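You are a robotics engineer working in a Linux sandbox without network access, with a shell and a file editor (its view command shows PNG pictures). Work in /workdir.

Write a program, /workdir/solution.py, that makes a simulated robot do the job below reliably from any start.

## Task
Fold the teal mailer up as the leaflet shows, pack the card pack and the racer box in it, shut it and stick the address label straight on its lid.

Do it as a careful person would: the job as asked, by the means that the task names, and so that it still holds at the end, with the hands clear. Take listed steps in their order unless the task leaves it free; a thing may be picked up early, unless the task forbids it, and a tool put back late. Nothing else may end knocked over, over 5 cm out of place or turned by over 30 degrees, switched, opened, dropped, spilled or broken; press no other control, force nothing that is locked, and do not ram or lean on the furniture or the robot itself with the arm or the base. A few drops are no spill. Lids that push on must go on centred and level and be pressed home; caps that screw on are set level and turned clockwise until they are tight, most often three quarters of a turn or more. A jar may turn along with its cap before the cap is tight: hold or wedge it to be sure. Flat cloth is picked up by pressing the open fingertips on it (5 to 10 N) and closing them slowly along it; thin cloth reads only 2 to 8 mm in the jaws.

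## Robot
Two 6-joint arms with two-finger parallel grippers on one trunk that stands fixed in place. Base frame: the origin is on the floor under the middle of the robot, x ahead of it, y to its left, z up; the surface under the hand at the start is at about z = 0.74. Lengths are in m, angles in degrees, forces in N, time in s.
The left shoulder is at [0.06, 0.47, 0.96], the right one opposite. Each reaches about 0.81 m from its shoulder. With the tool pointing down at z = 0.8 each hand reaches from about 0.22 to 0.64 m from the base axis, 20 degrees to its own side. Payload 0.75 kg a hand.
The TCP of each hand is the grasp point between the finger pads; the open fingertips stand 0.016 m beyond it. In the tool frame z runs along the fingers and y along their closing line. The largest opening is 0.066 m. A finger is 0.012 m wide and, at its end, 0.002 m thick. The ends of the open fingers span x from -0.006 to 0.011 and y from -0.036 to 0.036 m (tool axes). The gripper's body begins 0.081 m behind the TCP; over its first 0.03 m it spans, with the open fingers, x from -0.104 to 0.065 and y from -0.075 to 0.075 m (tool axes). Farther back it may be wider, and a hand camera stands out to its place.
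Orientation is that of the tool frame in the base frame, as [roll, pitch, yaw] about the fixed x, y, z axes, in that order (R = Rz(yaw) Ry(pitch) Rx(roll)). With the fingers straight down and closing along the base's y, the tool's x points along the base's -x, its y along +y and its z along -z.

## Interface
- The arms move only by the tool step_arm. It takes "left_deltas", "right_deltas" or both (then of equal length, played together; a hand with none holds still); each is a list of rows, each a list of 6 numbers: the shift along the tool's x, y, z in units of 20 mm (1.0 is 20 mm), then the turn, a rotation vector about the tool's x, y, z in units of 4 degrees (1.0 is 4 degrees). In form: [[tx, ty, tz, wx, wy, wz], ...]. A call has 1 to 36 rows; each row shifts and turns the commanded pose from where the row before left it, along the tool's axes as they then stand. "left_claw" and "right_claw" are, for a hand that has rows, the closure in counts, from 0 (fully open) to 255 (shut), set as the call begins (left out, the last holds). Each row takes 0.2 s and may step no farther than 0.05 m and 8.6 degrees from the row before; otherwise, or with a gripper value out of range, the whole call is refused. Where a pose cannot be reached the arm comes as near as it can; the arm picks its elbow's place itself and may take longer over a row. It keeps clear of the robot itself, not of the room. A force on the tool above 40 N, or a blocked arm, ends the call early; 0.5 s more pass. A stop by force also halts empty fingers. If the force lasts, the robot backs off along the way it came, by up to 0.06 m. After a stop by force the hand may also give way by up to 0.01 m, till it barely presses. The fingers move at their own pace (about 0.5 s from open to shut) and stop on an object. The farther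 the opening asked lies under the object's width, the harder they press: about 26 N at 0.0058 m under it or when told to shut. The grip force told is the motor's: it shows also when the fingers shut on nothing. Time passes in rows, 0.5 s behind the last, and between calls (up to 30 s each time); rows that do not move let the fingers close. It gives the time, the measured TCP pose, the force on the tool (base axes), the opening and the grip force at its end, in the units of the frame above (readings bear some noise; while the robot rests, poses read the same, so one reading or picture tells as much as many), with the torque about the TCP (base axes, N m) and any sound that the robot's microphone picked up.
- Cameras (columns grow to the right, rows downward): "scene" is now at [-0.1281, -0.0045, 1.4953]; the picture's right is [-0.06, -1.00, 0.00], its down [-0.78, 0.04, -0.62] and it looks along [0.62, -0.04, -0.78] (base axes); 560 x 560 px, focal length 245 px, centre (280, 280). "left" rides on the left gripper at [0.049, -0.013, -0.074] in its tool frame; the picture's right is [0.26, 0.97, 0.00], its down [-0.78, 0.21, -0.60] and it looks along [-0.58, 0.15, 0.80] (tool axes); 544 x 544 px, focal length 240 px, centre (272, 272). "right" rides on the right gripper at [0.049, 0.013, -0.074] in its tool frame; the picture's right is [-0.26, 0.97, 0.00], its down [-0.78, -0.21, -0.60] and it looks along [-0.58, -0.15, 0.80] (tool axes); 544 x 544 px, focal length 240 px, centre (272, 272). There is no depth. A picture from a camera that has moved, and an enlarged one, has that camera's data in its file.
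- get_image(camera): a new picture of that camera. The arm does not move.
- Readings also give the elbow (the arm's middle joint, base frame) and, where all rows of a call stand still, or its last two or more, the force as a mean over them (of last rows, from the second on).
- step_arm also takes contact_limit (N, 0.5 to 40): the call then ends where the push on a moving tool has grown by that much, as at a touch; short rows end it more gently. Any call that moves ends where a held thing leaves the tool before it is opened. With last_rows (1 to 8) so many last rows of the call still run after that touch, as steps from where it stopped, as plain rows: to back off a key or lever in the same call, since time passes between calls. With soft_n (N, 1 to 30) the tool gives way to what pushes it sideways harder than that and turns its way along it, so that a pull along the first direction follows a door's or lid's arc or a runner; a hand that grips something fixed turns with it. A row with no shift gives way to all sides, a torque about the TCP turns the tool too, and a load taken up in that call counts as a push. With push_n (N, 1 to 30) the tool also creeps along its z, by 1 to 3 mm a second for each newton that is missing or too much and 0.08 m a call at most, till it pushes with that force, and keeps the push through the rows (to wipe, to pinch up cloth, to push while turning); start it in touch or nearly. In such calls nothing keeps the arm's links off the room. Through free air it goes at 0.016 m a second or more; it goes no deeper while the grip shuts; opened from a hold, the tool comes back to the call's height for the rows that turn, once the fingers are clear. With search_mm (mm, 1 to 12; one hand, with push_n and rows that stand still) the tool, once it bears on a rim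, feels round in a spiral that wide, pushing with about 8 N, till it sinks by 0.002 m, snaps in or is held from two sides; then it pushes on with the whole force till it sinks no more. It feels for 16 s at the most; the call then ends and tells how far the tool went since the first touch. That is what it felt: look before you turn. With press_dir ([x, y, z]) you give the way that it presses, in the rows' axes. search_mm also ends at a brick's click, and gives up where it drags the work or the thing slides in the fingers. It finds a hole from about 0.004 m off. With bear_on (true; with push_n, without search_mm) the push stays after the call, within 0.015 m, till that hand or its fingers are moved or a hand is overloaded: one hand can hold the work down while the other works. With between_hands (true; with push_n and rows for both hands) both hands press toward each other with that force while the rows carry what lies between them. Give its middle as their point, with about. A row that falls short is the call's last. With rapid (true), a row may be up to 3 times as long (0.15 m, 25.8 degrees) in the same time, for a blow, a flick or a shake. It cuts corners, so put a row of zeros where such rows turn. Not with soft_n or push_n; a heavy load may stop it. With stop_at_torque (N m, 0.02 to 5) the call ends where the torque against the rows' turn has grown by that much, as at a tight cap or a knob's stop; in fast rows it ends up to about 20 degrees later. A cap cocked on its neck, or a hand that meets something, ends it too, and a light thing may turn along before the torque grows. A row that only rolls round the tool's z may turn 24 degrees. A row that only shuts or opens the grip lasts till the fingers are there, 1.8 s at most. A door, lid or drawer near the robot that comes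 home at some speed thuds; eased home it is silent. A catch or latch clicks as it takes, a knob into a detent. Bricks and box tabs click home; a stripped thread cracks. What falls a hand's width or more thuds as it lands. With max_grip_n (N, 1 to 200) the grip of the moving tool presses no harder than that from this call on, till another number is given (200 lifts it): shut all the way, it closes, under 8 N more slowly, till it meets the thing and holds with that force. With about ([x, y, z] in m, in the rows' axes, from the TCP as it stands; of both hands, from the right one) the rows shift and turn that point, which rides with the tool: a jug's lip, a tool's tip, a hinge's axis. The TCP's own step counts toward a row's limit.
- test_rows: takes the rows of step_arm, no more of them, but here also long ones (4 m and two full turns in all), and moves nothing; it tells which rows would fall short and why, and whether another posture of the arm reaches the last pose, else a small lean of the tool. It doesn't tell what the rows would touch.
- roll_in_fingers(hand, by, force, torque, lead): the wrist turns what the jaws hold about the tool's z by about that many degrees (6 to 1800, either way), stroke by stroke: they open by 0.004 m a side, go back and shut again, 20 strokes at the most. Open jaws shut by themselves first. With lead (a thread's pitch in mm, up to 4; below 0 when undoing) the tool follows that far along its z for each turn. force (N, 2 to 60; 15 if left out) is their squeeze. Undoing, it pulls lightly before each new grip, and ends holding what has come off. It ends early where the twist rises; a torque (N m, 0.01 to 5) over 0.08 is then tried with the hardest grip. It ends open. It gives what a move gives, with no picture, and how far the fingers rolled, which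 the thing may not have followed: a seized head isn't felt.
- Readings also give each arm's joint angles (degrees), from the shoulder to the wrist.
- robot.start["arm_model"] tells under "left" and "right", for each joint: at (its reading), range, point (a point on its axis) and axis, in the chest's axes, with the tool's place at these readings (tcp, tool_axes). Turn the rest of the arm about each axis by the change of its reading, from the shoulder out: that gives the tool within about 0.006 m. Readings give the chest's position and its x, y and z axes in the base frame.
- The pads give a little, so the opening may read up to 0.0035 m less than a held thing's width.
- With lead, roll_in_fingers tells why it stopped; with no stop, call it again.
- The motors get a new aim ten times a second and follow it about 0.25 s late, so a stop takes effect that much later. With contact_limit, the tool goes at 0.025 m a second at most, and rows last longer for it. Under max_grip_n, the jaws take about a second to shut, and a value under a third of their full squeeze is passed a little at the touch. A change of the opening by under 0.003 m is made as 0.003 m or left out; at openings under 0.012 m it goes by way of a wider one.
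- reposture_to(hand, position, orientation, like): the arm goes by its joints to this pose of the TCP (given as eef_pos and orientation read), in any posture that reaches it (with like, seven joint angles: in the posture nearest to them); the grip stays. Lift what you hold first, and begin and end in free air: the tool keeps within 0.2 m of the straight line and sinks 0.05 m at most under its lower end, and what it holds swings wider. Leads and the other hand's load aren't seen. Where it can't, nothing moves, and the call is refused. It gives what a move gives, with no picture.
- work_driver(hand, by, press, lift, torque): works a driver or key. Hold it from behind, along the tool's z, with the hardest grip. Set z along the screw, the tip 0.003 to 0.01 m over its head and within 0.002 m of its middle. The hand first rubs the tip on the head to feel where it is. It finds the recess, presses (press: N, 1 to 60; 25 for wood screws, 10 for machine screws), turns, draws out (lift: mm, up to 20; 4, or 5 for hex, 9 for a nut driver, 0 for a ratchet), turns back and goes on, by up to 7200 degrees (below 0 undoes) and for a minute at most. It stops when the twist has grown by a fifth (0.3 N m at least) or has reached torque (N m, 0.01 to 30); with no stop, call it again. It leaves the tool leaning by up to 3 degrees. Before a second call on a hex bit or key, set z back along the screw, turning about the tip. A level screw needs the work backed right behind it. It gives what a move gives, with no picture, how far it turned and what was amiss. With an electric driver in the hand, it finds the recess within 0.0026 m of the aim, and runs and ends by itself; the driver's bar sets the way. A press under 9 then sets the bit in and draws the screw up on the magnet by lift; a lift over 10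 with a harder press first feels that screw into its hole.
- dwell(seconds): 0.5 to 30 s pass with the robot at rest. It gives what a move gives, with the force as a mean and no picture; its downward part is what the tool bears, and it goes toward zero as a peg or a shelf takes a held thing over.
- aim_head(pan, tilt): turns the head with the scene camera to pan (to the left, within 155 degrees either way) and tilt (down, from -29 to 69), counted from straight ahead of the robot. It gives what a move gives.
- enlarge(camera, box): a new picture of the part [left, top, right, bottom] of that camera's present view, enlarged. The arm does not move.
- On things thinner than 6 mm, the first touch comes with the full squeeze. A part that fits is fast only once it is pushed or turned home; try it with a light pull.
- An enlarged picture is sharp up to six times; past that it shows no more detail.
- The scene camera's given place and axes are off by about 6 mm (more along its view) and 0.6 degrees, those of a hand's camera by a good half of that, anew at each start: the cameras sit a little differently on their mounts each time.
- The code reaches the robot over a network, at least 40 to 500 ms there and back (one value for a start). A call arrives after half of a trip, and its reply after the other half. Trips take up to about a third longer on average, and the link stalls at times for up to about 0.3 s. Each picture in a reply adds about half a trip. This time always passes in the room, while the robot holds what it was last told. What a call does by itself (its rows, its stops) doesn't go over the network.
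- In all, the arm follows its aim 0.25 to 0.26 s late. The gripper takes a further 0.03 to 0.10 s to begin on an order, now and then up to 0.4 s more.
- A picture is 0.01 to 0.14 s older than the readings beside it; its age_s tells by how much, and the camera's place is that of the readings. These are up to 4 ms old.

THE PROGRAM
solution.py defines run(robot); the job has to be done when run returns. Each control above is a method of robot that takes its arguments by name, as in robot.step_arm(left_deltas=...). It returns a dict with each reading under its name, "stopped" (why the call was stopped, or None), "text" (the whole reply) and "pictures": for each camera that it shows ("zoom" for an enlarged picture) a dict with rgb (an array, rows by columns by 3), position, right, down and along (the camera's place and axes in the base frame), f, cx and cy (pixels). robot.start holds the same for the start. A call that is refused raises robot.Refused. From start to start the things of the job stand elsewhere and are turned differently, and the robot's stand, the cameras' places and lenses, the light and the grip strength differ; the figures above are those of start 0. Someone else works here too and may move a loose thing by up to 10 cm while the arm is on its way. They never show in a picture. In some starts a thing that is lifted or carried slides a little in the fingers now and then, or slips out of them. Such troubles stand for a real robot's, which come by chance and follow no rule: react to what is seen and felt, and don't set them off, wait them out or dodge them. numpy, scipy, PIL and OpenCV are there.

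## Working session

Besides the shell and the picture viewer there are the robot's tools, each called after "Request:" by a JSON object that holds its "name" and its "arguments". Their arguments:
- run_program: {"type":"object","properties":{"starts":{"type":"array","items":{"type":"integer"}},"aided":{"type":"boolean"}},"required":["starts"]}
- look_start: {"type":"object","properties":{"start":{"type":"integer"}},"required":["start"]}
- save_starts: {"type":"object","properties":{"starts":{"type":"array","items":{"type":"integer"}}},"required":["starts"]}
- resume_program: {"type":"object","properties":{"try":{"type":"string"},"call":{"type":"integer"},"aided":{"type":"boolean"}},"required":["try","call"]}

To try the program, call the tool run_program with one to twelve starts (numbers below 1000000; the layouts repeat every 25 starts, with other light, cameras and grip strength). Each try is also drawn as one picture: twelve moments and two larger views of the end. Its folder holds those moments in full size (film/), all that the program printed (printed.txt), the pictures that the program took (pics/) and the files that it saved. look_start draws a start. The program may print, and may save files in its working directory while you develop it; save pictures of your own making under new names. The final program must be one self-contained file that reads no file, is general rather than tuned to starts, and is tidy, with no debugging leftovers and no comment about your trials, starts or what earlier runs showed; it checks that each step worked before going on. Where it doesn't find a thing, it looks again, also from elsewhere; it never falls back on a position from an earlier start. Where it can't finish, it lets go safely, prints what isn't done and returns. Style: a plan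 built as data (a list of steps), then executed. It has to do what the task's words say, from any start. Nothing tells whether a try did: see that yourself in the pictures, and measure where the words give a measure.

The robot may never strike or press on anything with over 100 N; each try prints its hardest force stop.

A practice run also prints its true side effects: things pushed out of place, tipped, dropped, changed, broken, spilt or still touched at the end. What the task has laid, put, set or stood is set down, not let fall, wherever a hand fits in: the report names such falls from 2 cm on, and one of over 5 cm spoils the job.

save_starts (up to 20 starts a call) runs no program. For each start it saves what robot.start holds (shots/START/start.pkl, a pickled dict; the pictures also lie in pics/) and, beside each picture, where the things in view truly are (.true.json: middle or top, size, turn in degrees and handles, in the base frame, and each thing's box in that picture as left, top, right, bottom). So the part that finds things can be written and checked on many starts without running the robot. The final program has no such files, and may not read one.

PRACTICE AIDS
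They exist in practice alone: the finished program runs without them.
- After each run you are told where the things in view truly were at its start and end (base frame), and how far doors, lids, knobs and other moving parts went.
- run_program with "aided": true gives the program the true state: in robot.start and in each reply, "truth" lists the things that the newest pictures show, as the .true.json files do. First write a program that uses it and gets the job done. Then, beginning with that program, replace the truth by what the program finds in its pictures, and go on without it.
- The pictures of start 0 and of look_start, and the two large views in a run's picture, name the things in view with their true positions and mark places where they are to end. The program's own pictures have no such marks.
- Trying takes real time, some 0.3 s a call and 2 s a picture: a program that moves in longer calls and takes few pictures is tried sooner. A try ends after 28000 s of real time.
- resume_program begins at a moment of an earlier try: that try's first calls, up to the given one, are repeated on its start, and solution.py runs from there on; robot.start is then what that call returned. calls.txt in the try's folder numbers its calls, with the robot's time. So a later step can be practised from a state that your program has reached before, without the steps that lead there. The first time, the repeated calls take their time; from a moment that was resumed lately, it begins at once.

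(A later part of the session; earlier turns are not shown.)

Request:
{"name": "run_program", "arguments": {"starts": [0,7,19,13], "aided": true}}

```text
start 0: the program ran to its end; ended at 957 s after 567 calls; force stops 3, the hardest at 40 N; side effects: none; picture: runs/077_start0/film.png
truly, at the start (base frame, m): teal mailer middle [0.286, -0.006, 0.741], turned -63.0 degrees; card pack middle [0.373, 0.294, 0.758], turned 17.0 degrees; teal mailer inside top [0.289, -0.004, 0.743], turned -63.0 degrees; racer box middle [0.342, 0.42, 0.76], turned 10.0 degrees; address label middle [0.338, -0.431, 0.815], turned -80.0 degrees; teal mailer left lid wing middle [0.394, 0.17, 0.741], turned to 0.0 degrees (shut 90.0, open 0.0); teal mailer left back ear middle [0.311, 0.137, 0.741], turned to 0.0 degrees (shut 90.0, open 0.0); teal mailer lid middle [0.442, 0.076, 0.741], turned to -0.0 degrees (shut 90.0, open 0.0); teal mailer back wall middle [0.365, 0.035, 0.741], turned to -0.0 degrees (shut 90.0, open 0.0); teal mailer tuck flap middle [0.517, 0.114, 0.741], turned to -0.0 degrees (shut 90.0, open 0.0); teal mailer left outer wall middle [0.228, 0.106, 0.741], turned to -0.0 degrees (shut 90.0, open 0.0); teal mailer left wall top middle [0.211, 0.138, 0.741], turned to 0.0 degrees (shut 90.0, open 0.0); teal mailer left inner wall middle [0.195, 0.169, 0.741], turned to 0.0 degrees (shut 90.0, open 0.0); order board middle [0.356, 0.362, 0.744], turned 14.0 degrees; teal mailer right lid wing middle [0.491, -0.018, 0.741], turned to 0.0 degrees (shut 90.0, open 0.0); teal mailer front wall middle [0.207, -0.047, 0.741], turned to 0.0 degrees (shut 90.0, open 0.0)
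truly, at the end (base frame, m): teal mailer middle [0.391, -0.052, 0.741], turned -91.0 degrees; card pack middle [0.373, 0.294, 0.758], turned 17.0 degrees; teal mailer inside top [0.395, -0.052, 0.743], turned -91.0 degrees; racer box middle [0.342, 0.42, 0.76], turned 10.0 degrees; address label middle [0.338, -0.431, 0.815], turned -80.0 degrees; teal mailer right lid wing middle [0.444, -0.159, 0.862], turned to 0.0 degrees (shut 90.0, open 0.0); order board middle [0.356, 0.362, 0.744], turned 14.0 degrees; label feeder middle [0.379, -0.424, 0.777], turned -80.0 degrees; teal mailer right inner wall middle [0.386, -0.249, 0.743], turned to 1.1 degrees (shut 90.0, open 0.0); teal mailer right front ear middle [0.324, -0.164, 0.773], turned to -18.3 degrees (shut 90.0, open 0.0); teal mailer right wall top middle [0.387, -0.214, 0.742], turned to 1.1 degrees (shut 90.0, open 0.0); teal mailer tuck flap middle [0.444, -0.053, 0.945], turned to 0.0 degrees (shut 90.0, open 0.0); teal mailer right back ear middle [0.457, -0.165, 0.773], turned to -29.7 degrees (shut 90.0, open 0.0); teal mailer right outer wall middle [0.388, -0.178, 0.742], turned to 0.2 degrees (shut 90.0, open 0.0); teal mailer left inner wall middle [0.393, 0.061, 0.825], turned to 2.4 degrees (shut 90.0, open 0.0); teal mailer left lid wing middle [0.448, 0.053, 0.862], turned to 0.4 degrees (shut 90.0, open 0.0)
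truly, parts that move: teal mailer left lid wing turns from 90 (shut) to 0 (open) degrees: 0 at the start, 0 to 3.7 on the way, 0.4 at the end; teal mailer left back ear turns from 90 (shut) to 0 (open) degrees: 0 at the start, -48.6 to 152.3 on the way, 86.7 at the end; teal mailer lid turns from 90 (shut) to 0 (open) degrees: -0 at the start, -0.3 to 2.9 on the way, 1.1 at the end; teal mailer back wall turns from 90 (shut) to 0 (open) degrees: -0 at the start, -0 to 154.9 on the way, 90 at the end; teal mailer tuck flap turns from 90 (shut) to 0 (open) degrees: -0 at the start, -0 to -0 on the way, 0 at the end; teal mailer left outer wall turns from 90 (shut) to 0 (open) degrees: -0 at the start, -0.1 to 90.4 on the way, 63.3 at the end; teal mailer left wall top turns from 90 (shut) to 0 (open) degrees: 0 at the start, 0 to 121.1 on the way, 69.9 at the end; teal mailer left inner wall turns from 90 (shut) to 0 (open) degrees: 0 at the start, -18.3 to 68.6 on the way, 2.4 at the end
roll the left side wall over the ears: a move was stopped: stopped in row 9 (left hand): the force on the tool passed its limit at 40 N (the readings are from after the stop); the commanded pose is now the measured one
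roll the left side wall over the ears: a move was stopped: stopped in row 9 (left hand): the force on the tool passed its limit at 40 N (the readings are from after the stop); the commanded pose is now the measured one
roll the left side wall over the ears: a move was stopped: stopped in row 8 (left hand): the force on the tool passed its limit at 40 N (the readings are from after the stop); the commanded pose is now the measured one

start 7: the program ran to its end; ended at 1223 s after 573 calls; force stops 2, the hardest at 40 N; side effects: none; picture: runs/077_start7/film.png
truly, at the start (base frame, m): teal mailer middle [0.35, 0.11, 0.741], turned -109.0 degrees; card pack middle [0.249, 0.447, 0.758], turned -76.0 degrees; teal mailer inside top [0.354, 0.109, 0.743], turned -109.0 degrees; racer box middle [0.376, 0.472, 0.76], turned -83.0 degrees; address label middle [0.321, -0.366, 0.815], turned -58.0 degrees; teal mailer right outer wall middle [0.31, -0.009, 0.741], turned to -0.0 degrees (shut 90.0, open 0.0); teal mailer right front ear middle [0.231, 0.029, 0.741], turned to -0.0 degrees (shut 90.0, open 0.0); teal mailer right wall top middle [0.299, -0.043, 0.741], turned to 0.0 degrees (shut 90.0, open 0.0); teal mailer right inner wall middle [0.288, -0.077, 0.741], turned to 0.0 degrees (shut 90.0, open 0.0); teal mailer right back ear middle [0.397, -0.027, 0.741], turned to 0.0 degrees (shut 90.0, open 0.0); teal mailer front wall middle [0.266, 0.138, 0.741], turned to 0.0 degrees (shut 90.0, open 0.0); order board middle [0.317, 0.46, 0.744], turned -79.0 degrees; teal mailer back wall middle [0.435, 0.082, 0.741], turned to -0.0 degrees (shut 90.0, open 0.0); teal mailer left inner wall middle [0.413, 0.297, 0.741], turned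 to 0.0 degrees (shut 90.0, open 0.0); teal mailer left wall top middle [0.402, 0.263, 0.741], turned to 0.0 degrees (shut 90.0, open 0.0); teal mailer left front ear middle [0.304, 0.247, 0.741], turned to -0.0 degrees (shut 90.0, open 0.0)
truly, at the end (base frame, m): teal mailer middle [0.381, -0.005, 0.741], turned -84.0 degrees; card pack middle [0.249, 0.447, 0.758], turned -76.0 degrees; teal mailer inside top [0.385, -0.005, 0.743], turned -84.0 degrees; racer box middle [0.376, 0.472, 0.76], turned -83.0 degrees; address label middle [0.321, -0.366, 0.815], turned -58.0 degrees; label feeder middle [0.357, -0.344, 0.777], turned -58.0 degrees; teal mailer left lid wing middle [0.423, 0.105, 0.862], turned to 5.8 degrees (shut 90.0, open 0.0); teal mailer left inner wall middle [0.366, 0.151, 0.793], turned to 14.2 degrees (shut 90.0, open 0.0); teal mailer right lid wing middle [0.445, -0.105, 0.862], turned to 0.1 degrees (shut 90.0, open 0.0); teal mailer right inner wall middle [0.4, -0.201, 0.743], turned to 0.9 degrees (shut 90.0, open 0.0); teal mailer left wall top middle [0.366, 0.152, 0.758], turned to 66.5 degrees (shut 90.0, open 0.0); teal mailer right front ear middle [0.319, -0.125, 0.769], turned to -20.8 degrees (shut 90.0, open 0.0); teal mailer right wall top middle [0.397, -0.166, 0.742], turned to 1.0 degrees (shut 90.0, open 0.0); teal mailer right outer wall middle [0.393, -0.13, 0.742], turned to 0.0 degrees (shut 90.0, open 0.0); order board middle [0.317, 0.46, 0.744], turned -79.0 degrees; teal mailer left outer wall middle [0.369, 0.12, 0.748], turned to 11.6 degrees (shut 90.0, open 0.0)
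truly, parts that move: teal mailer right outer wall turns from 90 (shut) to 0 (open) degrees: -0 at the start, -0 to 9.1 on the way, 0 at the end; teal mailer right front ear turns from 90 (shut) to 0 (open) degrees: -0 at the start, -42.3 to 0.5 on the way, -20.8 at the end; teal mailer right wall top turns from 90 (shut) to 0 (open) degrees: 0 at the start, 0 to 2.3 on the way, 1 at the end; teal mailer right inner wall turns from 90 (shut) to 0 (open) degrees: 0 at the start, 0 to 2 on the way, 0.9 at the end; teal mailer right back ear turns from 90 (shut) to 0 (open) degrees: 0 at the start, -51.4 to 0 on the way, -26 at the end; teal mailer front wall turns from 90 (shut) to 0 (open) degrees: 0 at the start, -0.6 to 151.9 on the way, 74.9 at the end; teal mailer back wall turns from 90 (shut) to 0 (open) degrees: -0 at the start, -0.6 to 154 on the way, 91.7 at the end; teal mailer left inner wall turns from 90 (shut) to 0 (open) degrees: 0 at the start, -4.9 to 90.2 on the way, 14.2 at the end
roll the left side wall over the ears: a move was stopped: stopped in row 8 (left hand): the force on the tool passed its limit at 40 N (the readings are from after the stop); the commanded pose is now the measured one
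roll the left side wall over the ears: a move was stopped: stopped in row 8 (left hand): the force on the tool passed its limit at 40 N (the readings are from after the stop); the commanded pose is now the measured one

start 19: the program ran to its end; ended at 1192 s after 733 calls; force stops 7, the hardest at 47 N; side effects: none; picture: runs/077_start19/film.png
truly, at the start (base frame, m): teal mailer middle [0.38, -0.087, 0.741], turned -150.0 degrees; card pack middle [0.326, 0.238, 0.758], turned 2.0 degrees; teal mailer inside top [0.382, -0.09, 0.743], turned -150.0 degrees; racer box middle [0.329, 0.368, 0.76], turned -5.0 degrees; address label middle [0.321, -0.386, 0.815], turned -105.0 degrees; teal mailer right outer wall middle [0.27, -0.149, 0.741], turned to -0.0 degrees (shut 90.0, open 0.0); teal mailer right back ear middle [0.323, -0.22, 0.741], turned to 0.0 degrees (shut 90.0, open 0.0); teal mailer right wall top middle [0.239, -0.167, 0.741], turned to 0.0 degrees (shut 90.0, open 0.0); teal mailer right inner wall middle [0.209, -0.185, 0.741], turned to 0.0 degrees (shut 90.0, open 0.0); teal mailer back wall middle [0.424, -0.164, 0.741], turned to -0.0 degrees (shut 90.0, open 0.0); teal mailer right front ear middle [0.236, -0.068, 0.741], turned to -0.0 degrees (shut 90.0, open 0.0); teal mailer right lid wing middle [0.375, -0.293, 0.741], turned to 0.0 degrees (shut 90.0, open 0.0); teal mailer left front ear middle [0.436, 0.046, 0.741], turned to -0.0 degrees (shut 90.0, open 0.0); teal mailer front wall middle [0.336, -0.01, 0.741], turned to 0.0 degrees (shut 90.0, open 0.0); teal mailer lid middle [0.467, -0.24, 0.741], turned to -0.0 degrees (shut 90.0, open 0.0); order board middle [0.328, 0.308, 0.744], turned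 -1.0 degrees
truly, at the end (base frame, m): teal mailer middle [0.403, -0.084, 0.741], turned -94.0 degrees; card pack middle [0.326, 0.238, 0.758], turned 2.0 degrees; teal mailer inside top [0.407, -0.084, 0.743], turned -94.0 degrees; racer box middle [0.329, 0.368, 0.76], turned -5.0 degrees; address label middle [0.321, -0.386, 0.815], turned -105.0 degrees; teal mailer right lid wing middle [0.452, -0.193, 0.862], turned to 0.1 degrees (shut 90.0, open 0.0); label feeder middle [0.361, -0.397, 0.777], turned -105.0 degrees; teal mailer tuck flap middle [0.457, -0.087, 0.945], turned to 0.0 degrees (shut 90.0, open 0.0); order board middle [0.328, 0.308, 0.744], turned -1.0 degrees; teal mailer right front ear middle [0.332, -0.193, 0.773], turned to -18.1 degrees (shut 90.0, open 0.0); teal mailer right inner wall middle [0.39, -0.28, 0.743], turned to 1.1 degrees (shut 90.0, open 0.0); teal mailer right wall top middle [0.393, -0.245, 0.742], turned to 1.1 degrees (shut 90.0, open 0.0); teal mailer right back ear middle [0.464, -0.2, 0.773], turned to -28.6 degrees (shut 90.0, open 0.0); teal mailer right outer wall middle [0.395, -0.21, 0.742], turned to 0.2 degrees (shut 90.0, open 0.0); teal mailer lid middle [0.458, -0.087, 0.861], turned to 0.4 degrees (shut 90.0, open 0.0); teal mailer left inner wall middle [0.412, 0.059, 0.798], turned to 46.6 degrees (shut 90.0, open 0.0)
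truly, parts that move: teal mailer right outer wall turns from 90 (shut) to 0 (open) degrees: -0 at the start, -0 to 13.2 on the way, 0.2 at the end; teal mailer right back ear turns from 90 (shut) to 0 (open) degrees: 0 at the start, -52.9 to 0 on the way, -28.6 at the end; teal mailer right wall top turns from 90 (shut) to 0 (open) degrees: 0 at the start, 0 to 6.5 on the way, 1.1 at the end; teal mailer right inner wall turns from 90 (shut) to 0 (open) degrees: 0 at the start, 0 to 5.8 on the way, 1.1 at the end; teal mailer back wall turns from 90 (shut) to 0 (open) degrees: -0 at the start, -0.3 to 154.5 on the way, 90.3 at the end; teal mailer right front ear turns from 90 (shut) to 0 (open) degrees: -0 at the start, -41.4 to 0.4 on the way, -18.1 at the end; teal mailer right lid wing turns from 90 (shut) to 0 (open) degrees: 0 at the start, 0 to 0.1 on the way, 0.1 at the end; teal mailer left front ear turns from 90 (shut) to 0 (open) degrees: -0 at the start, -41.6 to 148.5 on the way, 86.3 at the end
slide the mailer into place for the back ear: a move was stopped: stopped in row 5 (right hand): the force on the tool passed its limit at 43 N (the readings are from after the stop); the commanded pose is now the measured one
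slide the mailer into place for the back ear: a move was stopped: stopped in row 4 (right hand): the force on the tool passed its limit at 47 N (the readings are from after the stop); the commanded pose is now the measured one
slide the mailer into place for the back ear: a move was stopped: stopped in row 8 (right hand): the force on the tool passed its limit at 40 N (the readings are from after the stop); the commanded pose is now the measured one
roll the left side wall over the ears: a move was stopped: stopped in row 6 (left hand): the force on the tool passed its limit at 40 N (the readings are from after the stop); the commanded pose is now the measured one
a move was stopped: stopped in row 7 (left hand): the force on the tool passed its limit at 40 N (the readings are from after the stop); the commanded pose is now the measured one
a move was stopped: stopped in row 4 (left hand): the force on the tool passed its limit at 40 N (the readings are from after the stop); the commanded pose is now the measured one
roll the left side wall over the ears: a move was stopped: stopped in row 8 (left hand): the force on the tool passed its limit at 40 N (the readings are from after the stop); the commanded pose is now the measured one

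start 13: the program ran to its end; ended at 1025 s after 566 calls; force stops 3, the hardest at 40 N; side effects: none; picture: runs/077_start13/film.png
truly, at the start (base frame, m): teal mailer middle [0.348, 0.0, 0.741], turned -90.0 degrees; card pack middle [0.345, 0.323, 0.758], turned -6.0 degrees; teal mailer inside top [0.352, 0.0, 0.743], turned -90.0 degrees; racer box middle [0.365, 0.452, 0.76], turned -13.0 degrees; address label middle [0.278, -0.348, 0.815], turned -99.0 degrees; teal mailer right outer wall middle [0.347, -0.126, 0.741], turned to -0.0 degrees (shut 90.0, open 0.0); teal mailer left inner wall middle [0.348, 0.197, 0.741], turned to 0.0 degrees (shut 90.0, open 0.0); teal mailer right wall top middle [0.347, -0.162, 0.741], turned to 0.0 degrees (shut 90.0, open 0.0); teal mailer right front ear middle [0.26, -0.115, 0.741], turned to -0.0 degrees (shut 90.0, open 0.0); teal mailer left wall top middle [0.348, 0.162, 0.741], turned to 0.0 degrees (shut 90.0, open 0.0); teal mailer right back ear middle [0.435, -0.115, 0.741], turned to 0.0 degrees (shut 90.0, open 0.0); teal mailer right inner wall middle [0.347, -0.197, 0.741], turned to 0.0 degrees (shut 90.0, open 0.0); teal mailer left outer wall middle [0.348, 0.126, 0.741], turned to -0.0 degrees (shut 90.0, open 0.0); teal mailer front wall middle [0.259, 0.0, 0.741], turned to 0.0 degrees (shut 90.0, open 0.0); teal mailer back wall middle [0.437, 0.0, 0.741], turned to -0.0 degrees (shut 90.0, open 0.0); teal mailer left back ear middle [0.436, 0.115, 0.741], turned to 0.0 degrees (shut 90.0, open 0.0)
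truly, at the end (base frame, m): teal mailer middle [0.401, -0.022, 0.741], turned -93.0 degrees; card pack middle [0.345, 0.323, 0.758], turned -6.0 degrees; teal mailer inside top [0.405, -0.022, 0.743], turned -93.0 degrees; racer box middle [0.365, 0.452, 0.76], turned -13.0 degrees; address label middle [0.278, -0.348, 0.815], turned -99.0 degrees; label feeder middle [0.319, -0.355, 0.777], turned -99.0 degrees; teal mailer right lid wing middle [0.454, -0.131, 0.862], turned to 0.0 degrees (shut 90.0, open 0.0); teal mailer right inner wall middle [0.39, -0.219, 0.744], turned to 1.1 degrees (shut 90.0, open 0.0); order board middle [0.355, 0.392, 0.744], turned -9.0 degrees; teal mailer right wall top middle [0.392, -0.184, 0.742], turned to 1.2 degrees (shut 90.0, open 0.0); teal mailer left inner wall middle [0.407, 0.091, 0.825], turned to 3.6 degrees (shut 90.0, open 0.0); teal mailer right front ear middle [0.33, -0.132, 0.773], turned to -19.7 degrees (shut 90.0, open 0.0); teal mailer left lid wing middle [0.466, 0.081, 0.862], turned to 1.3 degrees (shut 90.0, open 0.0); teal mailer left wall top middle [0.408, 0.11, 0.795], turned to 68.6 degrees (shut 90.0, open 0.0); teal mailer right outer wall middle [0.394, -0.148, 0.742], turned to 0.4 degrees (shut 90.0, open 0.0); teal mailer right back ear middle [0.461, -0.139, 0.772], turned to -21.0 degrees (shut 90.0, open 0.0)
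truly, parts that move: teal mailer right outer wall turns from 90 (shut) to 0 (open) degrees: -0 at the start, -0 to 8.7 on the way, 0.4 at the end; teal mailer left inner wall turns from 90 (shut) to 0 (open) degrees: 0 at the start, -9.7 to 75.3 on the way, 3.6 at the end; teal mailer right wall top turns from 90 (shut) to 0 (open) degrees: 0 at the start, 0 to 2.2 on the way, 1.2 at the end; teal mailer right front ear turns from 90 (shut) to 0 (open) degrees: -0 at the start, -39 to 0.4 on the way, -19.7 at the end; teal mailer left wall top turns from 90 (shut) to 0 (open) degrees: 0 at the start, 0 to 116.9 on the way, 68.6 at the end; teal mailer right back ear turns from 90 (shut) to 0 (open) degrees: 0 at the start, -43.4 to 0 on the way, -21 at the end; teal mailer right inner wall turns from 90 (shut) to 0 (open) degrees: 0 at the start, 0 to 1.8 on the way, 1.1 at the end; teal mailer left outer wall turns from 90 (shut) to 0 (open) degrees: -0 at the start, -0 to 90.4 on the way, 57.5 at the end
roll the left side wall over the ears: a move was stopped: stopped in row 8 (left hand): the force on the tool passed its limit at 40 N (the readings are from after the stop); the commanded pose is now the measured one
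roll the left side wall over the ears: a move was stopped: stopped in row 7 (left hand): the force on the tool passed its limit at 40 N (the readings are from after the stop); the commanded pose is now the measured one
roll the left side wall over the ears: a move was stopped: stopped in row 8 (left hand): the force on the tool passed its limit at 40 N (the readings are from after the stop); the commanded pose is now the measured one
```

```bash
cd /workdir; cat > src/lg.sh <<'E'
#!/bin/bash
# lg.sh RUN [from] [to] : compact log
f=$(ls -d /workdir/runs/$1*|head -1)/log.txt
awk -v a=${2:-0} -v b=${3:-99999} '/^== /{on=($2>=a && $2<b)} on' $f | grep -vE "${F:-quality|  check}" | cut -c1-${W:-170} | sed -E 's/\.([] ])/\1/g; s/ +/ /g; s/\[ /[/g; s/ \]/]/g'
E
chmod +x src/lg.sh; F="quality|check|say|thumb|follow" src/lg.sh 077_start13
```

```text
== 0 t0 r0 find the flat mailer #0.0
== 8 t9 r11 measure the left arm #0.0
left 11 [0.7 0.5 0.6 0.8 0.2 0.6 0.3 0.6 0.4 0.2 0.4] [0.42 0.23 0.33 0.58 -0.61 -0.23] [1.4 -3.7 0.9] 0.4
== 32 t61 r68 measure the right arm #0.0
right 11 [0.6 0.6 0.7 0.4 0.8 1 0.4 0.4 0.3 0.9 0.8] [-0.31 -0.05 -0.38 3.28 -0.47 0.23] [-2.6 2.2 3.8] 0.3
== 56 t112 r123 find the board and the feeder #0.0
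 thing 58 addre [276 -348 815] -9 err [1.2 -1.2 0] 0.3
survey [6.82 7.5] -286.76608 256.0 [0, 0, 0, -9, 108, 16, 20]
look 62 [344 1 -0] [-4 1 -0] 
== 62 t112 r129 slide the mailer into place for the back ear #0.0
 shove left 66.0 [374 1 743] [297 0 -0]
 jump 68 teal mailer [-30 3 0] -2 tilt 0
 behind [-9.79 -6.19] [-7.38 -3.79 -0.13]
look 75 [311 2 -2] [-4 2 0] 
== 75 t134 r162 slide the mailer into place for the back ear #1.0
 shove left 66.0 [341 1 743] [297 0 -2]
 behind [-9.57 -5.1] [-2.67 -2.88 -0.12]
look 90 [300 -0 -1] [-4 1 -0] 
== 90 t158 r197 raise the left back ear as a handle #0.0
look 123 [301 1 -2] [-4 1 0] lbe=55
== 123 t209 r288 fold the back wall #0.0
look 141 [305 -2 1] [-4 2 0] bw=64 lbe=5 lwt=-4/0
== 141 t248 r351 slide the mailer into place for the back wall #0.0
 shove right 66.0 [283 -18 744] [395 0 1]
 jump 147 teal mailer [71 15 0] 1 tilt 0
 jump 148 teal mailer [16 -9 0] 2 tilt 0
 behind [15 -11.09] [-3.66 4.74 -0.31]
look 154 [393 4 4] [-3 1 -0] bw=62 lbe=5
== 154 t271 r388 slide the mailer into place for the back wall #1.0
 shove left 0 [315 204 740] [397 5 -0]
 behind [10.31 5.04] [0.57 1.87 -0.2]
look 169 [399 6 -0] [-3 1 -0] bw=61 lbe=5
== 169 t293 r414 fold the back wall #0.0
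look 195 [389 12 -8] [-4 2 0] bw=91 lbe=6 liw=4/1 rbe=-23
== 195 t353 r517 slide the mailer into place for the front wall #0.0
 shove left 0 [353 223 740] [394 12 -12]
 behind [9.89 5.85] [1.4 3.85 0.03]
look 210 [396 10 -12] [-4 2 -0] bw=89 lbe=5 rbe=-23
== 210 t374 r544 slide the mailer into place for the front wall #1.0
 shove left 66.0 [378 29 745] [415 0 -12]
 jump 218 teal mailer [13 -13 0] -1 tilt 0
 behind [7.55 2.76] [4.29 4.55 0.26]
look 225 [414 -5 -14] [-4 1 0] bw=87 lbe=5 rbe=-23
== 225 t398 r577 raise the left front ear as a handle #0.0
look 258 [414 -5 -14] [-4 1 0] bw=86 lfe=58 lbe=5? rbe=-23
== 258 t452 r663 fold the front wall #0.0
look 282 [431 -1 -4] [-3 1 -0] fw=90 bw=85 lfe=6 lbe=6 rfe=-19 rbe=-23
== 282 t516 r768 slide the mailer into place for the left side #0.0
 jump 288 teal mailer [-44 -6 0] 5 tilt 0
look 299 [385 -8 0] [-3 1 0] fw=90 bw=85 lfe=6 lbe=6 rfe=-20 rbe=-23
== 299 t547 r810 fold the left ears in #0.0
look 324 [385 -9 -0] [-3 2 -0] fw=90 bw=80 lfe=83 lbe=85 liw=5/0 rfe=-20 rbe=-23
== 324 t602 r913 roll the left side wall over the ears #0.0
 jump 338 teal mailer [2 5 17] 0 tilt 8
 jump 342 teal mailer [-1 -3 -17] 0 tilt 0
STOP 353 stopped in row 5 (left hand): the held thing left the tool; the commanded pose is now the measured one
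trouble {'left': (array([58., 36., 99., -49., 27., 102]), (np.float64(5.980409021955309), np.float64(0.5115485802485972)))}
 jump 367 teal mailer [2 13 23] 0 tilt 12
 jump 372 teal mailer [1 -7 -24] -2 tilt 0
look 377 [394 -5 -3] [-3 1 0] fw=89 bw=86 lfe=91/86 lbe=85 low=48 lwt=37 liw=42 rfe=-20 rbe=-21
== 377 t687 r1086 slide the mailer into place for the left side #0.0
look 393 [386 -8 -0] [-3 1 -0] fw=90 bw=86 lfe=91/85 lbe=85 low=40 lwt=44 liw=41 rfe=-20 rbe=-22
== 393 t717 r1129 roll the left side wall over the ears #1.0
 jump 408 teal mailer [0 3 15] 0 tilt 7
 jump 412 teal mailer [3 -4 -16] -1 tilt 0
STOP 421 stopped in row 8 (left hand): the force on the tool passed its limit at 40 N (the readings are from after the 
trouble {'left': (array([52., 29., 102., -31., 19., 83]), (np.float64(26.69088869435775), np.float64(2.487028138144293)))}
SETBACK a move was stopped: stopped in row 8 (left hand): the force on the tool passed its limit at 40 N (the readings are from after the stop); the commanded pose is now
look 431 [396 -16 -3] [-2 1 0] fw=89 bw=89 lfe=91/86 lbe=85 low=45 lwt=67/58 liw=20/28 rfe=-19 rbe=-22
== 431 t784 r1268 slide the mailer into place for the left side #0.0
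look 450 [398 -13 -2] [-2 1 -1] fw=86 bw=87 lfe=89/84 lbe=85 low=45? lwt=65/58 liw=21/27 rfe=-19 rbe=-21
== 450 t818 r1316 slide the mailer into place for the left side #1.0
look 469 [386 -10 -0] [-3 2 -0] fw=90 bw=86 lfe=92/86 lbe=85 low=45? lwt=63/58 liw=24/27 rfe=-19 rbe=-22
== 469 t851 r1362 roll the left side wall over the ears #2.0
 jump 484 teal mailer [-3 5 18] 0 tilt 8
 jump 488 teal mailer [5 -5 -17] 0 tilt 1
STOP 497 stopped in row 7 (left hand): the force on the tool passed its limit at 40 N (the readings are from after the 
trouble {'left': (array([52., 29., 101., -25., 18., 78]), (np.float64(30.227873758724094), np.float64(4.3557588348460445)))}
SETBACK a move was stopped: stopped in row 7 (left hand): the force on the tool passed its limit at 40 N (the readings are from after the stop); the commanded pose is now
look 507 [393 -18 -3] [-3 1 -0] fw=90 bw=88 lfe=89 lbe=85 low=50/53 lwt=67/63 liw=15/18 rfe=-19 rbe=-21
== 507 t918 r1485 slide the mailer into place for the left side #0.0
look 526 [392 -10 -0] [-3 1 -0] fw=89 bw=87 lfe=90/86 lbe=84 low=50? lwt=66/63 liw=15/18 rfe=-19 rbe=-22
== 526 t951 r1536 roll the left side wall over the ears #3.0
 jump 541 teal mailer [-4 7 18] 0 tilt 8
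 jump 545 teal mailer [5 -6 -16] 0 tilt 1
STOP 554 stopped in row 8 (left hand): the force on the tool passed its limit at 40 N (the readings are from after the 
trouble {'left': (array([52., 30., 100., -28., 20., 80]), (np.float64(31.033525013432257), np.float64(3.1081311613157654)))}
SETBACK a move was stopped: stopped in row 8 (left hand): the force on the tool passed its limit at 40 N (the readings are from after the stop); the commanded pose is now
look 564 [398 -21 -3] [-3 1 -0] fw=90 bw=88 lfe=91/87 lbe=85 low=56 lwt=3/69 liw=67/4 rfe=-19 rbe=-22
GAVE UP could not roll the left side wall over the ears
```

```bash
cd /workdir; src/lg.sh 077_start13 324 377; for s in 0 7 19; do echo START $s; W=150 F="quality|check|say|thumb|follow|jump|behind|trouble" src/lg.sh 077_start$s 56 | awk '/roll the left/{n++} n<2'; done
```

```text
== 324 t602 r913 roll the left side wall over the ears #0.0
 say 334 lw=2 fw=92 rfe=-20 lbe=84 bw=92 rbe=-22 at [388 -12 0] tip [44.9 115.2 135.1] F [13 -6 -4] w 0.0
 say 336 fw=89 rfe=-20 bw=92 rbe=-22 lfe=84 at [388 -12 0] tip [104.7 163.6 179.7] F [4 -2 -5] w 0.0
 jump 338 teal mailer [2 5 17] 0 tilt 8
 say 339 fw=86 rfe=-20 row=4 bw=90 rbe=-22 lfe=84 at [390 -7 0] tip [0.9 247.8 109.2] F [10 -2 -6] w 0.0
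 say 341 fw=86 rfe=-20 row=4 bw=90 rbe=-22 at [392 -9 -1] tip [-3.9 219.9 18.7] F [-6 4 5] w 0.0
 jump 342 teal mailer [-1 -3 -17] 0 tilt 0
 say 344 liw=8 fw=90 rfe=-20 lwt=8 low=19 bw=89 lbe=84 lfe=84 rbe=-22 at [391 -13 -1] tip [-4.6 206.2 41.9] F [-5 2 3] w 0.0
 say 346 liw=7 lwt=8 fw=89 rfe=-20 low=68 lbe=87 lfe=88 bw=88 at [391 -13 -1] tip [-4 206 -2.7] F [-3 4 -3] w 0.0
follow [1.39 -1.21] [386.73 -10.39 -0.37]
 say 350 lwt=73 liw=12 low=90 lbe=90 lfe=90 fw=89 rfe=-20 bw=88 at [391 -13 -1] tip [0.6 204.3 -2] F [-4 6 4] w 65.7
follow [-0.1 -0.1] [386.64 -10.49 -0.37]
 say 352 lwt=99 liw=12 low=90 lfe=90 lbe=90 fw=89 rfe=-20 bw=88 at [391 -13 -1] tip [-1.9 206.4 -1.4] F [-3 4 4] w 55.9
STOP 353 stopped in row 5 (left hand): the held thing left the tool; the commanded pose is now the measured one
trouble {'left': (array([58., 36., 99., -49., 27., 102]), (np.float64(5.980409021955309), np.float64(0.5115485802485972)))}
 say 355 liw=32 lwt=99 low=90 lfe=90 lbe=90 fw=90 rfe=-20 bw=88 at [391 -13 -1] tip [-1.3 206.1 -0.5] F [1 -3 -1] w 44.1
 say 357 lwt=99 liw=43 low=90 lfe=90 lbe=90 fw=90 rfe=-20 bw=88 at [394 -15 -2] tip [-1.3 95.5 37.5] F [-5 12 1] w 30.8
 say 359 lwt=99 low=90 liw=62 lfe=90 lbe=90 fw=90 rfe=-20 bw=88 at [394 -16 -2] tip [-0.8 95.7 40.3] F [-4 12 2] w 19.4
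 say 361 lwt=99 liw=62 low=90 lfe=90 lbe=90 fw=90 rfe=-20 bw=88 at [391 -13 -1] tip [-0.6 95.5 42.2] F [-4 7 1] w 19.4
 say 363 liw=62 low=90 lwt=99 lfe=90 lbe=90 fw=90 rfe=-20 bw=88 at [390 -13 -1] tip [-0.7 95.8 22] F [-2 2 18] w 25.1
 say 365 liw=74 low=89 lfe=89 lwt=87 lbe=89 fw=90 rfe=-20 bw=88 at [390 -13 -1] tip [0.1 96.6 21.6] F [-1 2 -0] w 26.2
 jump 367 teal mailer [2 13 23] 0 tilt 12
 jump 372 teal mailer [1 -7 -24] -2 tilt 0
look 377 [394 -5 -3] [-3 1 0] fw=89 bw=86 lfe=91/86 lbe=85 low=48 lwt=37 liw=42 rfe=-20 rbe=-21
START 0
== 56 t112 r124 find the board and the feeder #0.0
 thing 58 addre [337 -435 815] 9 err [-3.2 -1.2 0] -1.0
survey [17.64 3.32] -360.61078 216.0 [-29, -29, -29, -49, 34, -10, 20]
look 62 [288 -8 27] [2 -2 -0] 
== 62 t112 r129 slide the mailer into place for the back ear #0.0
 shove right 0 [438 -162 740] [245 -1 3]
look 77 [241 6 3] [2 -2 -1] 
== 77 t134 r164 slide the mailer into place for the back ear #1.0
 shove left 66.0 [271 8 743] [297 -29 3]
look 92 [291 -31 4] [2 -2 -0] 
== 92 t158 r203 raise the left back ear as a handle #0.0
look 121 [291 -30 4] [1 -2 -0] lbe=56
== 121 t202 r279 fold the back wall #0.0
look 139 [303 -37 10] [2 -2 -0] bw=64 lbe=7 liw=5/0
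== 139 t239 r338 slide the mailer into place for the back wall #0.0
 shove right 66.0 [284 -56 744] [395 -29 10]
look 154 [394 -24 12] [2 -4 -0] bw=61 lbe=8 liw=5/0 riw=4/0
== 154 t262 r374 slide the mailer into place for the back wall #1.0
 shove left 0 [290 164 740] [407 -19 -0]
look 166 [411 -16 1] [2 -3 -1] bw=61 lbe=9 liw=4/0
== 166 t279 r399 slide the mailer into place for the back wall #2.0
 shove right 66.0 [390 -32 744] [395 -29 1]
look 181 [399 -27 1] [2 -3 -1] bw=60 lbe=9 lwt=-4/0 liw=5/0
== 181 t300 r428 fold the back wall #0.0
look 212 [390 -22 -4] [2 -3 -1] bw=92 lbe=4 liw=5/0 rbe=-30 rwt=-4/-0 riw=5/0
== 212 t360 r532 slide the mailer into place for the front wall #0.0
 shove left 0 [341 187 740] [400 -22 -12]
look 227 [401 -24 -12] [1 -3 -0] bw=90 lwt=-5/-0 rbe=-30 rwt=-7/-0
== 227 t381 r559 slide the mailer into place for the front wall #1.0
 shove right 66.0 [376 -34 745] [415 -29 -12]
look 242 [411 -23 -10] [2 -3 -0] bw=89 lwt=-4/-0 rbe=-30 rwt=-7/-0 riw=6/0
== 242 t404 r592 raise the left front ear as a handle #0.0
look 272 [411 -24 -10] [2 -4 -0] bw=90 lfe=56 rbe=-30 rwt=-7/-0 riw=6/0
== 272 t450 r670 fold the front wall #0.0
look 296 [430 -19 -0] [3 -4 -0] fw=89 bw=88 lfe=6 lbe=5 liw=5/1 rfe=-17 rbe=-30? rwt=-6/-0 riw=8/-0
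== 296 t511 r773 slide the mailer into place for the left side #0.0
look 312 [387 -49 -0] [3 -3 -1] fw=89 bw=87 lfe=5 lbe=5? liw=6/1 rfe=-19 rbe=-30 rwt=-7/-0 riw=9/-0
== 312 t538 r810 fold the left ears in #0.0
look 339 [387 -49 -0] [2 -4 -0] fw=90 bw=83 lfe=84 lbe=85 liw=6/1 rfe=-19 rbe=-30 rwt=-8/-0 riw=10/-0
== 339 t592 r909 roll the left side wall over the ears #0.0
STOP 369 stopped in row 4 (left hand): the held thing left the tool; the commanded pose is now the measured one
STOP 372 stopped in row 3 (left hand): the held thing left the tool; the commanded pose is now the measured one
look 394 [397 -46 -2] [2 -4 -1] fw=81 bw=88 lfe=84 lbe=83/89 low=56/84 lwt=4/58 liw=85/35 rfe=-18 rbe=-30 rwt=-8/1 riw=12/1
== 394 t672 r1072 slide the mailer into place for the left side #0.0
look 413 [388 -50 -0] [1 -3 -0] fw=90 bw=87 lfe=88 lbe=84 low=54? lwt=9/58 liw=81/35 rfe=-19 rbe=-31 rwt=-10/1 riw=12/1
START 7
== 56 t138 r148 find the board and the feeder #0.0
 thing 58 addre [315 -369 815] 32 err [-0.3 -1.2 0] -0.6
survey [7.03 -2.56] -265.65375 376.0 [0, 0, 0, 0, 129, 20, 20]
look 62 [344 108 -19] [-6 -2 0] 
== 62 t138 r157 slide the mailer into place for the back ear #0.0
 shove left 0 [313 282 741] [334 45 -0]
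look 76 [328 51 -5] [-6 -1 0] rfe=6/0
== 76 t168 r197 slide the mailer into place for the back ear #1.0
 shove left 66.0 [357 48 743] [297 0 -5]
look 91 [302 2 -4] [-7 -2 0] rfe=5/0
== 91 t197 r241 slide the mailer into place for the back ear #2.0
 shove left 0 [380 202 740] [296 -1 -0]
look 105 [295 -3 1] [-7 -2 -0] 
== 105 t221 r273 raise the left back ear as a handle #0.0
look 135 [295 -3 0] [-7 -2 0] lbe=56
== 135 t279 r374 fold the back wall #0.0
look 153 [295 -2 0] [-7 -2 0] bw=64 lbe=8
== 153 t324 r442 slide the mailer into place for the back wall #0.0
 shove right 66.0 [273 -17 744] [395 0 0]
look 168 [399 4 4] [-7 -2 -0] bw=62 lbe=8
== 168 t356 r491 slide the mailer into place for the back wall #1.0
 shove right 0 [477 -196 740] [395 5 0]
look 183 [394 6 0] [-6 -2 0] bw=62 lbe=5
== 183 t382 r523 fold the back wall #0.0
look 214 [379 12 -8] [-7 -2 -0] bw=92 lbe=7 rbe=-29
== 214 t456 r647 slide the mailer into place for the front wall #0.0
 shove left 66.0 [360 30 745] [415 0 -8]
look 228 [412 -7 -11] [-6 -2 0] bw=88 lbe=6 rbe=-29 riw=4/0
== 228 t484 r686 raise the left front ear as a handle #0.0
look 261 [411 -7 -11] [-7 -2 0] bw=88 lfe=57 lbe=6? rbe=-29 rwt=-4/0 riw=4/0
== 261 t548 r786 fold the front wall #0.0
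look 285 [424 -6 -4] [-6 -2 -0] fw=90 bw=87 lfe=4 lbe=7 rfe=-22 rbe=-28? riw=6/0
== 285 t620 r908 slide the mailer into place for the left side #0.0
look 301 [385 -1 0] [-6 -2 0] fw=90 bw=86 lfe=4 lbe=7 rfe=-22 rbe=-28 rwt=-4/0
== 301 t654 r950 fold the left ears in #0.0
look 329 [384 -2 0] [-7 -2 0] fw=90 bw=80 lfe=81 lbe=89 rfe=-22 rbe=-28 riw=5/-0
== 329 t723 r1070 roll the left side wall over the ears #0.0
STOP 361 stopped in row 4 (left hand): the held thing left the tool; the commanded pose is now the measured one
look 381 [397 2 -3] [-6 -1 -0] fw=89 bw=84 lfe=91/86 lbe=88 low=48 lwt=44/34 liw=41/52 lw=6 rfe=-22 rbe=-26 riw=5/1
== 381 t824 r1280 slide the mailer into place for the left side #0.0
look 398 [385 1 0] [-6 -2 0] fw=89 bw=84 lfe=86 lbe=88 low=40 lwt=44/41 liw=45/49 lw=6 rfe=-22 rbe=-26? riw=5/1
START 19
== 59 t132 r143 find the board and the feeder #0.0
 thing 61 addre [318 -390 815] -15 err [3.2 -1.7 0] -0.0
survey [6.74 11.78] -328.74133 168.0 [-77, -77, -77, -83, 66, -10, 20]
look 65 [373 -89 -60] [-7 -2 0] 
== 65 t132 r147 slide the mailer into place for the back ear #0.0
 shove right 66.0 [388 -115 743] [373 -9 -60]
look 80 [375 -13 -60] [-8 -2 0] 
== 80 t159 r191 slide the mailer into place for the back ear #1.0
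 shove left 0 [466 138 740] [313 -71 -35]
look 95 [314 -79 -33] [-7 -4 1] 
== 95 t182 r226 slide the mailer into place for the back ear #2.0
 shove left 0 [480 57 740] [269 -82 -8]
look 110 [262 -88 -9] [-7 -4 0] 
== 110 t205 r262 slide the mailer into place for the back ear #3.0
 shove right 0 [427 -265 740] [262 -61 9]
STOP 118 stopped in row 5 (right hand): the force on the tool passed its limit at 43 N (the readings are from after the
SETBACK a move was stopped: stopped in row 5 (right hand): the force on the tool passed its limit at 43 N (the readings are from after the stop); the 
look 126 [261 -84 -8] [-6 -4 0] 
== 126 t223 r283 slide the mailer into place for the back ear #4.0
 shove right 0 [428 -259 740] [260 -58 9]
STOP 134 stopped in row 4 (right hand): the force on the tool passed its limit at 47 N (the readings are from after the
SETBACK a move was stopped: stopped in row 4 (right hand): the force on the tool passed its limit at 47 N (the readings are from after the stop); the 
look 143 [256 -74 -6] [-6 -4 0] 
== 143 t243 r306 slide the mailer into place for the back ear #5.0
 shove left 0 [339 124 741] [233 -85 9]
look 158 [235 -87 6] [-6 -4 0] 
== 158 t264 r338 slide the mailer into place for the back ear #6.0
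 shove right 66.0 [265 -84 743] [297 -77 6]
look 173 [292 -74 5] [-6 -4 0] 
== 173 t285 r377 raise the left back ear as a handle #0.0
look 203 [293 -73 4] [-6 -3 1] lbe=54 riw=4/0
== 203 t331 r462 slide the mailer into place for the back ear #0.0
 shove right 0 [242 -282 741] [301 -76 9]
STOP 209 stopped in row 8 (right hand): the force on the tool passed its limit at 40 N (the readings are from after the
SETBACK a move was stopped: stopped in row 8 (right hand): the force on the tool passed its limit at 40 N (the readings are from after the stop); the 
look 217 [293 -73 4] [-6 -3 1] lbe=54? rwt=-4/0 riw=6/0
== 217 t348 r482 slide the mailer into place for the back ear #1.0
 shove right 0 [242 -282 741] [301 -76 9]
look 231 [300 -73 7] [-6 -4 1] lbe=54 rwt=-5/-0 riw=8/0
== 231 t367 r506 fold the back wall #0.0
look 249 [307 -76 10] [-6 -3 0] bw=65 lbe=5 rwt=-6/0 riw=9/0
== 249 t403 r563 slide the mailer into place for the back wall #0.0
 shove right 66.0 [288 -94 744] [395 -77 10]
look 264 [396 -70 12] [-6 -2 1] bw=61 lbe=6 rwt=-5/0 riw=8/0
== 264 t425 r597 slide the mailer into place for the back wall #1.0
 shove right 0 [501 -258 740] [382 -69 -0]
look 279 [379 -65 0] [-6 -3 0] bw=61 lbe=6? rwt=-6/-0 riw=11/0
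== 279 t445 r624 slide the mailer into place for the back wall #2.0
 shove right 66.0 [357 -80 744] [395 -77 0]
look 293 [391 -69 2] [-5 -3 1] bw=61 lbe=6 rwt=-7/-0 riw=11/0
== 293 t464 r652 slide the mailer into place for the back wall #3.0
 shove right 66.0 [369 -85 744] [395 -77 2]
look 306 [394 -72 2] [-6 -2 0] bw=61 lbe=6 rwt=-7/-0 riw=11/0
== 306 t483 r679 fold the back wall #0.0
look 337 [384 -68 -4] [-6 -3 0] bw=92 lbe=5 rbe=-29 rwt=-7/-0 riw=11/-0
== 337 t543 r781 slide the mailer into place for the front wall #0.0
 shove left 0 [334 141 740] [393 -67 -12]
look 351 [397 -69 -12] [-6 -2 1] bw=91 lbe=4 rbe=-29 rwt=-8/-0 riw=10/-0
== 351 t562 r807 slide the mailer into place for the front wall #1.0
 shove right 66.0 [372 -79 745] [415 -77 -12]
look 365 [420 -73 -10] [-6 -2 1] bw=89 lbe=3 rbe=-29 rwt=-8/-0 riw=11/-0
== 365 t584 r839 raise the left front ear as a handle #0.0
look 396 [420 -73 -10] [-6 -2 1] bw=89 lfe=55 lbe=3 liw=4/0 rbe=-29 rwt=-9/-0 riw=13/-0
== 396 t629 r915 fold the front wall #0.0
look 420 [433 -71 -2] [-6 -2 0] fw=90 bw=88 lfe=5 lbe=5 liw=8/0 rfe=-21 rbe=-28 rwt=-8/0 riw=14/0
== 420 t690 r1020 slide the mailer into place for the left side #0.0
look 439 [387 -85 -0] [-5 -3 1] fw=89 bw=88 lfe=5 lbe=5? liw=8? rfe=-21 rbe=-29 rwt=-8/0 riw=12/0
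== 439 t719 r1061 fold the left ears in #0.0
look 467 [386 -86 -0] [-6 -2 1] fw=89 bw=83 lfe=81 lbe=82 liw=9/0 rfe=-21 rbe=-29 rwt=-9/0 riw=13/0
== 467 t774 r1159 roll the left side wall over the ears #0.0
STOP 508 stopped in row 6 (left hand): the force on the tool passed its limit at 40 N (the readings are from after the 
SETBACK a move was stopped: stopped in row 6 (left hand): the force on the tool passed its limit at 40 N (the readings are from after the stop); the c
STOP 509 stopped in row 7 (left hand): the force on the tool passed its limit at 40 N (the readings are from after the 
STOP 511 stopped in row 4 (left hand): the force on the tool passed its limit at 40 N (the readings are from after the 
look 521 [373 -53 5] [-6 -3 0] fw=85 bw=85 lfe=77 lbe=84 low=15/62 lwt=33 liw=42/32 rfe=-18 rbe=-29 rwt=-9/0 riw=13/1
== 521 t854 r1335 slide the mailer into place for the left side #0.0
look 540 [362 -64 2] [-6 -3 -0] fw=78 bw=85 lfe=76 lbe=84 low=16? lwt=38? liw=38/32 rfe=-18 rbe=-29 rwt=-9/0 riw=15/1
== 540 t884 r1370 slide the mailer into place for the left side #1.0
look 559 [387 -84 0] [-6 -3 0] fw=89 bw=84 lfe=78/75 lbe=84 low=14? lwt=43? liw=35/32 rfe=-18 rbe=-29 rwt=-10/0 riw=15/1
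```

```bash
cd /workdir; ls runs | tail -32 | tr '\n' ' '; grep -l click runs/*/log.txt | tail -8; for s in 0 7 19; do echo START $s; src/lg.sh 077_start$s 56 | awk '/roll the left/{n++} /^==/{if(n==1&&!/roll/)n=2} n==1' | sed -E 's/ r[fb]e=-[0-9]+//g' | grep -v trouble| cut -c1-140 | tail -n +7; done
```

```text
051_start13 052_start13 053_start13 054_start13 055_start13 056_start13 057_start13 058_start13 059_start13 060_start13 061_start13 062_start13 063_start13 064_start13 065_start13 066_start13 067_start13 068_start13 069_start13 070_start13 071_start13 072_start13 073_start13 074_start13 075_start13 076_start0 076_start19 076_start7 077_start0 077_start13 077_start19 077_start7 runs/060_start13/log.txt
runs/062_start13/log.txt
START 0
 jump 358 teal mailer [-2 -2 -15] 0 tilt 1
 say 360 liw=8 fw=90 lwt=8 low=18 bw=91 lbe=84 lfe=82 at [386 -47 0] tip [6.2 201.4 40.6] F [-4 2 1] w 0.0
 say 362 liw=7 lwt=8 fw=90 low=68 lbe=88 lfe=88 bw=89 at [386 -47 0] tip [5.9 205.4 2.6] F [-6 6 2] w 0.0
follow [0.34 -1.31] [387.51 -49.99 -0.41]
 say 366 lwt=74 liw=12 low=90 lbe=90 lfe=90 fw=90 bw=89 at [386 -47 0] tip [7.9 208.6 -1.2] F [-4 6 5] w 66.0
follow [0.2 0.1] [387.71 -49.89 -0.41]
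 say 368 lwt=99 liw=14 low=90 lfe=90 lbe=90 fw=90 bw=89 at [386 -47 0] tip [4.9 210.2 -3] F [-4 7 5] w 56.2
STOP 369 stopped in row 4 (left hand): the held thing left the tool; the commanded pose is now the measured one
 say 371 lwt=99 liw=26 low=90 lfe=90 lbe=90 fw=90 bw=89 at [387 -47 0] tip [6.5 206.4 -4.1] F [-4 7 2] w 43.0
STOP 372 stopped in row 3 (left hand): the held thing left the tool; the commanded pose is now the measured one
 say 374 lwt=99 liw=45 low=90 lfe=90 lbe=90 fw=90 bw=89 at [389 -49 -1] tip [6.3 91.3 37.7] F [1 0 2] w 28.4
 say 376 lwt=99 low=90 liw=60 lfe=90 lbe=90 fw=90 bw=89 at [389 -49 -1] tip [5.9 90.8 39.7] F [-4 10 2] w 19.4
 say 378 lwt=99 liw=61 low=90 lfe=90 lbe=90 fw=91 bw=89 at [387 -46 0] tip [6.2 90 42.9] F [-4 8 0] w 19.2
 say 380 liw=61 low=90 lwt=99 lfe=90 lbe=90 fw=91 bw=89 at [386 -47 0] tip [6.7 91.4 23.9] F [-3 4 20] w 24.8
 say 382 liw=66 low=89 lwt=95 lfe=90 lbe=89 fw=90 bw=89 at [387 -47 0] tip [7.6 92 23.5] F [1 -1 -4] w 26.0
look 394 [397 -46 -2] [2 -4 -1] fw=81 bw=88 lfe=84 lbe=83/89 low=56/84 lwt=4/58 liw=85/35 rwt=-8/1 riw=12/1
START 7
 jump 346 teal mailer [-2 -1 -16] 0 tilt 0
 say 348 liw=8 fw=90 lwt=8 low=19 bw=91 lfe=82 lbe=88 at [392 0 0] tip [-5.1 201.8 40.4] F [-5 2 3] w 0.0
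 say 350 liw=4 lwt=5 fw=89 low=64 lbe=88 lfe=87 bw=91 at [395 -3 -2] tip [-5.6 204.7 0.8] F [1 5 -2] w 0.0
follow [2.71 -2.66] [386.89 -4.51 0.04]
 say 354 lwt=58 liw=31 low=90 lfe=90 lbe=92 fw=90 lw=5 bw=81 at [397 -7 -3] tip [-6.3 204.3 -2.1] F [-2 4 5] w 65.9
follow [1.01 -1.69] [387.91 -6.21 0.04]
 say 356 lwt=73 liw=45 low=90 lfe=90 lbe=93 fw=90 lw=5 bw=81 at [397 -7 -3] tip [-8 209.2 -2.9] F [-2 5 5] w 56.1
 say 358 liw=58 low=90 lwt=79 lfe=90 lbe=92 fw=90 bw=82 lw=5 at [397 -7 -3] tip [-8.2 210.1 -3] F [-2 6 6] w 44.1
 say 360 liw=71 low=89 lwt=80 lfe=90 lbe=91 fw=90 bw=83 lw=5 at [397 -8 -3] tip [-10 93.4 29.2] F [-3 7 4] w 29.8
STOP 361 stopped in row 4 (left hand): the held thing left the tool; the commanded pose is now the measured one
 say 363 liw=84 low=89 lwt=83 lfe=90 lbe=89 fw=90 lw=5 bw=83 at [397 -7 -3] tip [-11.1 92.7 30.4] F [-1 3 -0] w 18.1
 say 365 liw=86 low=89 lwt=82 lfe=90 lbe=89 fw=91 lw=5 bw=83 at [398 -5 -2] tip [-11.2 91.8 36.4] F [-4 8 -1] w 17.6
 say 367 liw=90 low=90 lfe=90 lwt=78 lbe=91 fw=90 bw=83 lw=5 at [397 -6 -2] tip [-10.5 92.3 25.4] F [-8 9 27] w 18.5
 say 369 liw=84 low=89 lwt=76 lfe=89 lbe=89 fw=90 bw=83 lw=5 at [398 -7 -2] tip [-8.9 93.2 28.7] F [-3 4 2] w 25.8
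 jump 371 teal mailer [-1 15 24] 1 tilt 12
 jump 376 teal mailer [3 -6 -26] -1 tilt 0
look 381 [397 2 -3] [-6 -1 -0] fw=89 bw=84 lfe=91/86 lbe=88 low=48 lwt=44/34 liw=41/52 lw=6 riw=5/1
START 19
 jump 484 teal mailer [1 -2 -16] 0 tilt 0
 say 486 liw=8 fw=90 lwt=8 low=19 bw=91 lbe=83 lfe=82 at [392 -85 -1] tip [-4.2 202.2 42.6] F [-5 3 4] w 0.0
 say 488 liw=7 lwt=8 fw=89 low=68 lbe=87 lfe=88 bw=88 at [392 -85 -1] tip [-2.6 206.2 1.5] F [-7 6 2] w 0.0
follow [-0.54 -0] [385.96 -86.11 -0.4]
 say 492 lwt=74 liw=12 low=90 lbe=90 lfe=90 fw=89 bw=88 at [392 -85 -1] tip [-0.3 207.2 -1.4] F [-4 8 4] w 65.9
follow [-0 0] [385.96 -86.11 -0.4]
 say 494 lwt=99 liw=14 low=90 lfe=90 lbe=90 fw=89 bw=88 at [392 -85 -1] tip [-2.6 209 -2.6] F [-4 8 5] w 56.0
 say 496 lwt=100 liw=31 low=90 lfe=90 lbe=90 fw=89 bw=88 at [393 -85 -1] tip [-3.4 206.9 -3.4] F [-3 8 4] w 45.4
 say 498 lwt=99 liw=48 low=90 lfe=90 lbe=90 fw=89 bw=88 at [393 -86 -1] tip [-2.7 92.3 32.2] F [-5 12 6] w 29.4
 say 500 lwt=99 liw=61 low=90 lfe=90 lbe=90 fw=89 bw=88 at [394 -86 -2] tip [-4.7 90.8 33.8] F [-2 7 3] w 20.8
 say 502 lwt=98 liw=63 low=89 lfe=90 lbe=89 fw=90 bw=88 at [391 -84 0] tip [-3 92.2 35.7] F [-3 6 1] w 20.5
 say 504 liw=64 low=89 lfe=90 lwt=98 lbe=89 fw=90 bw=88 at [391 -84 0] tip [-3.6 92.3 18.9] F [-2 3 21] w 25.6
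 say 506 liw=65 low=89 lfe=90 lwt=97 lbe=89 fw=90 bw=88 at [390 -83 0] tip [-3.7 92 17.2] F [-4 6 -0] w 27.2
 jump 508 teal mailer [-12 11 6] 7 tilt 5
STOP 508 stopped in row 6 (left hand): the force on the tool passed its limit at 40 N (the readings are from after the 
SETBACK a move was stopped: stopped in row 6 (left hand): the force on the tool passed its limit at 40 N (the readings are from after the st
 jump 509 teal mailer [-10 22 26] 5 tilt 15
STOP 509 stopped in row 7 (left hand): the force on the tool passed its limit at 40 N (the readings are from after the 
 jump 510 teal mailer [14 -4 18] -4 tilt 21
 jump 511 teal mailer [-11 14 2] 0 tilt 22
STOP 511 stopped in row 4 (left hand): the force on the tool passed its limit at 40 N (the readings are from after the 
 jump 513 teal mailer [-9 11 7] 5 tilt 26
 jump 516 teal mailer [7 -16 -56] -4 tilt 0
look 521 [373 -53 5] [-6 -3 0] fw=85 bw=85 lfe=77 lbe=84 low=15/62 lwt=33 liw=42/32 rwt=-9/0 riw=13/1
```

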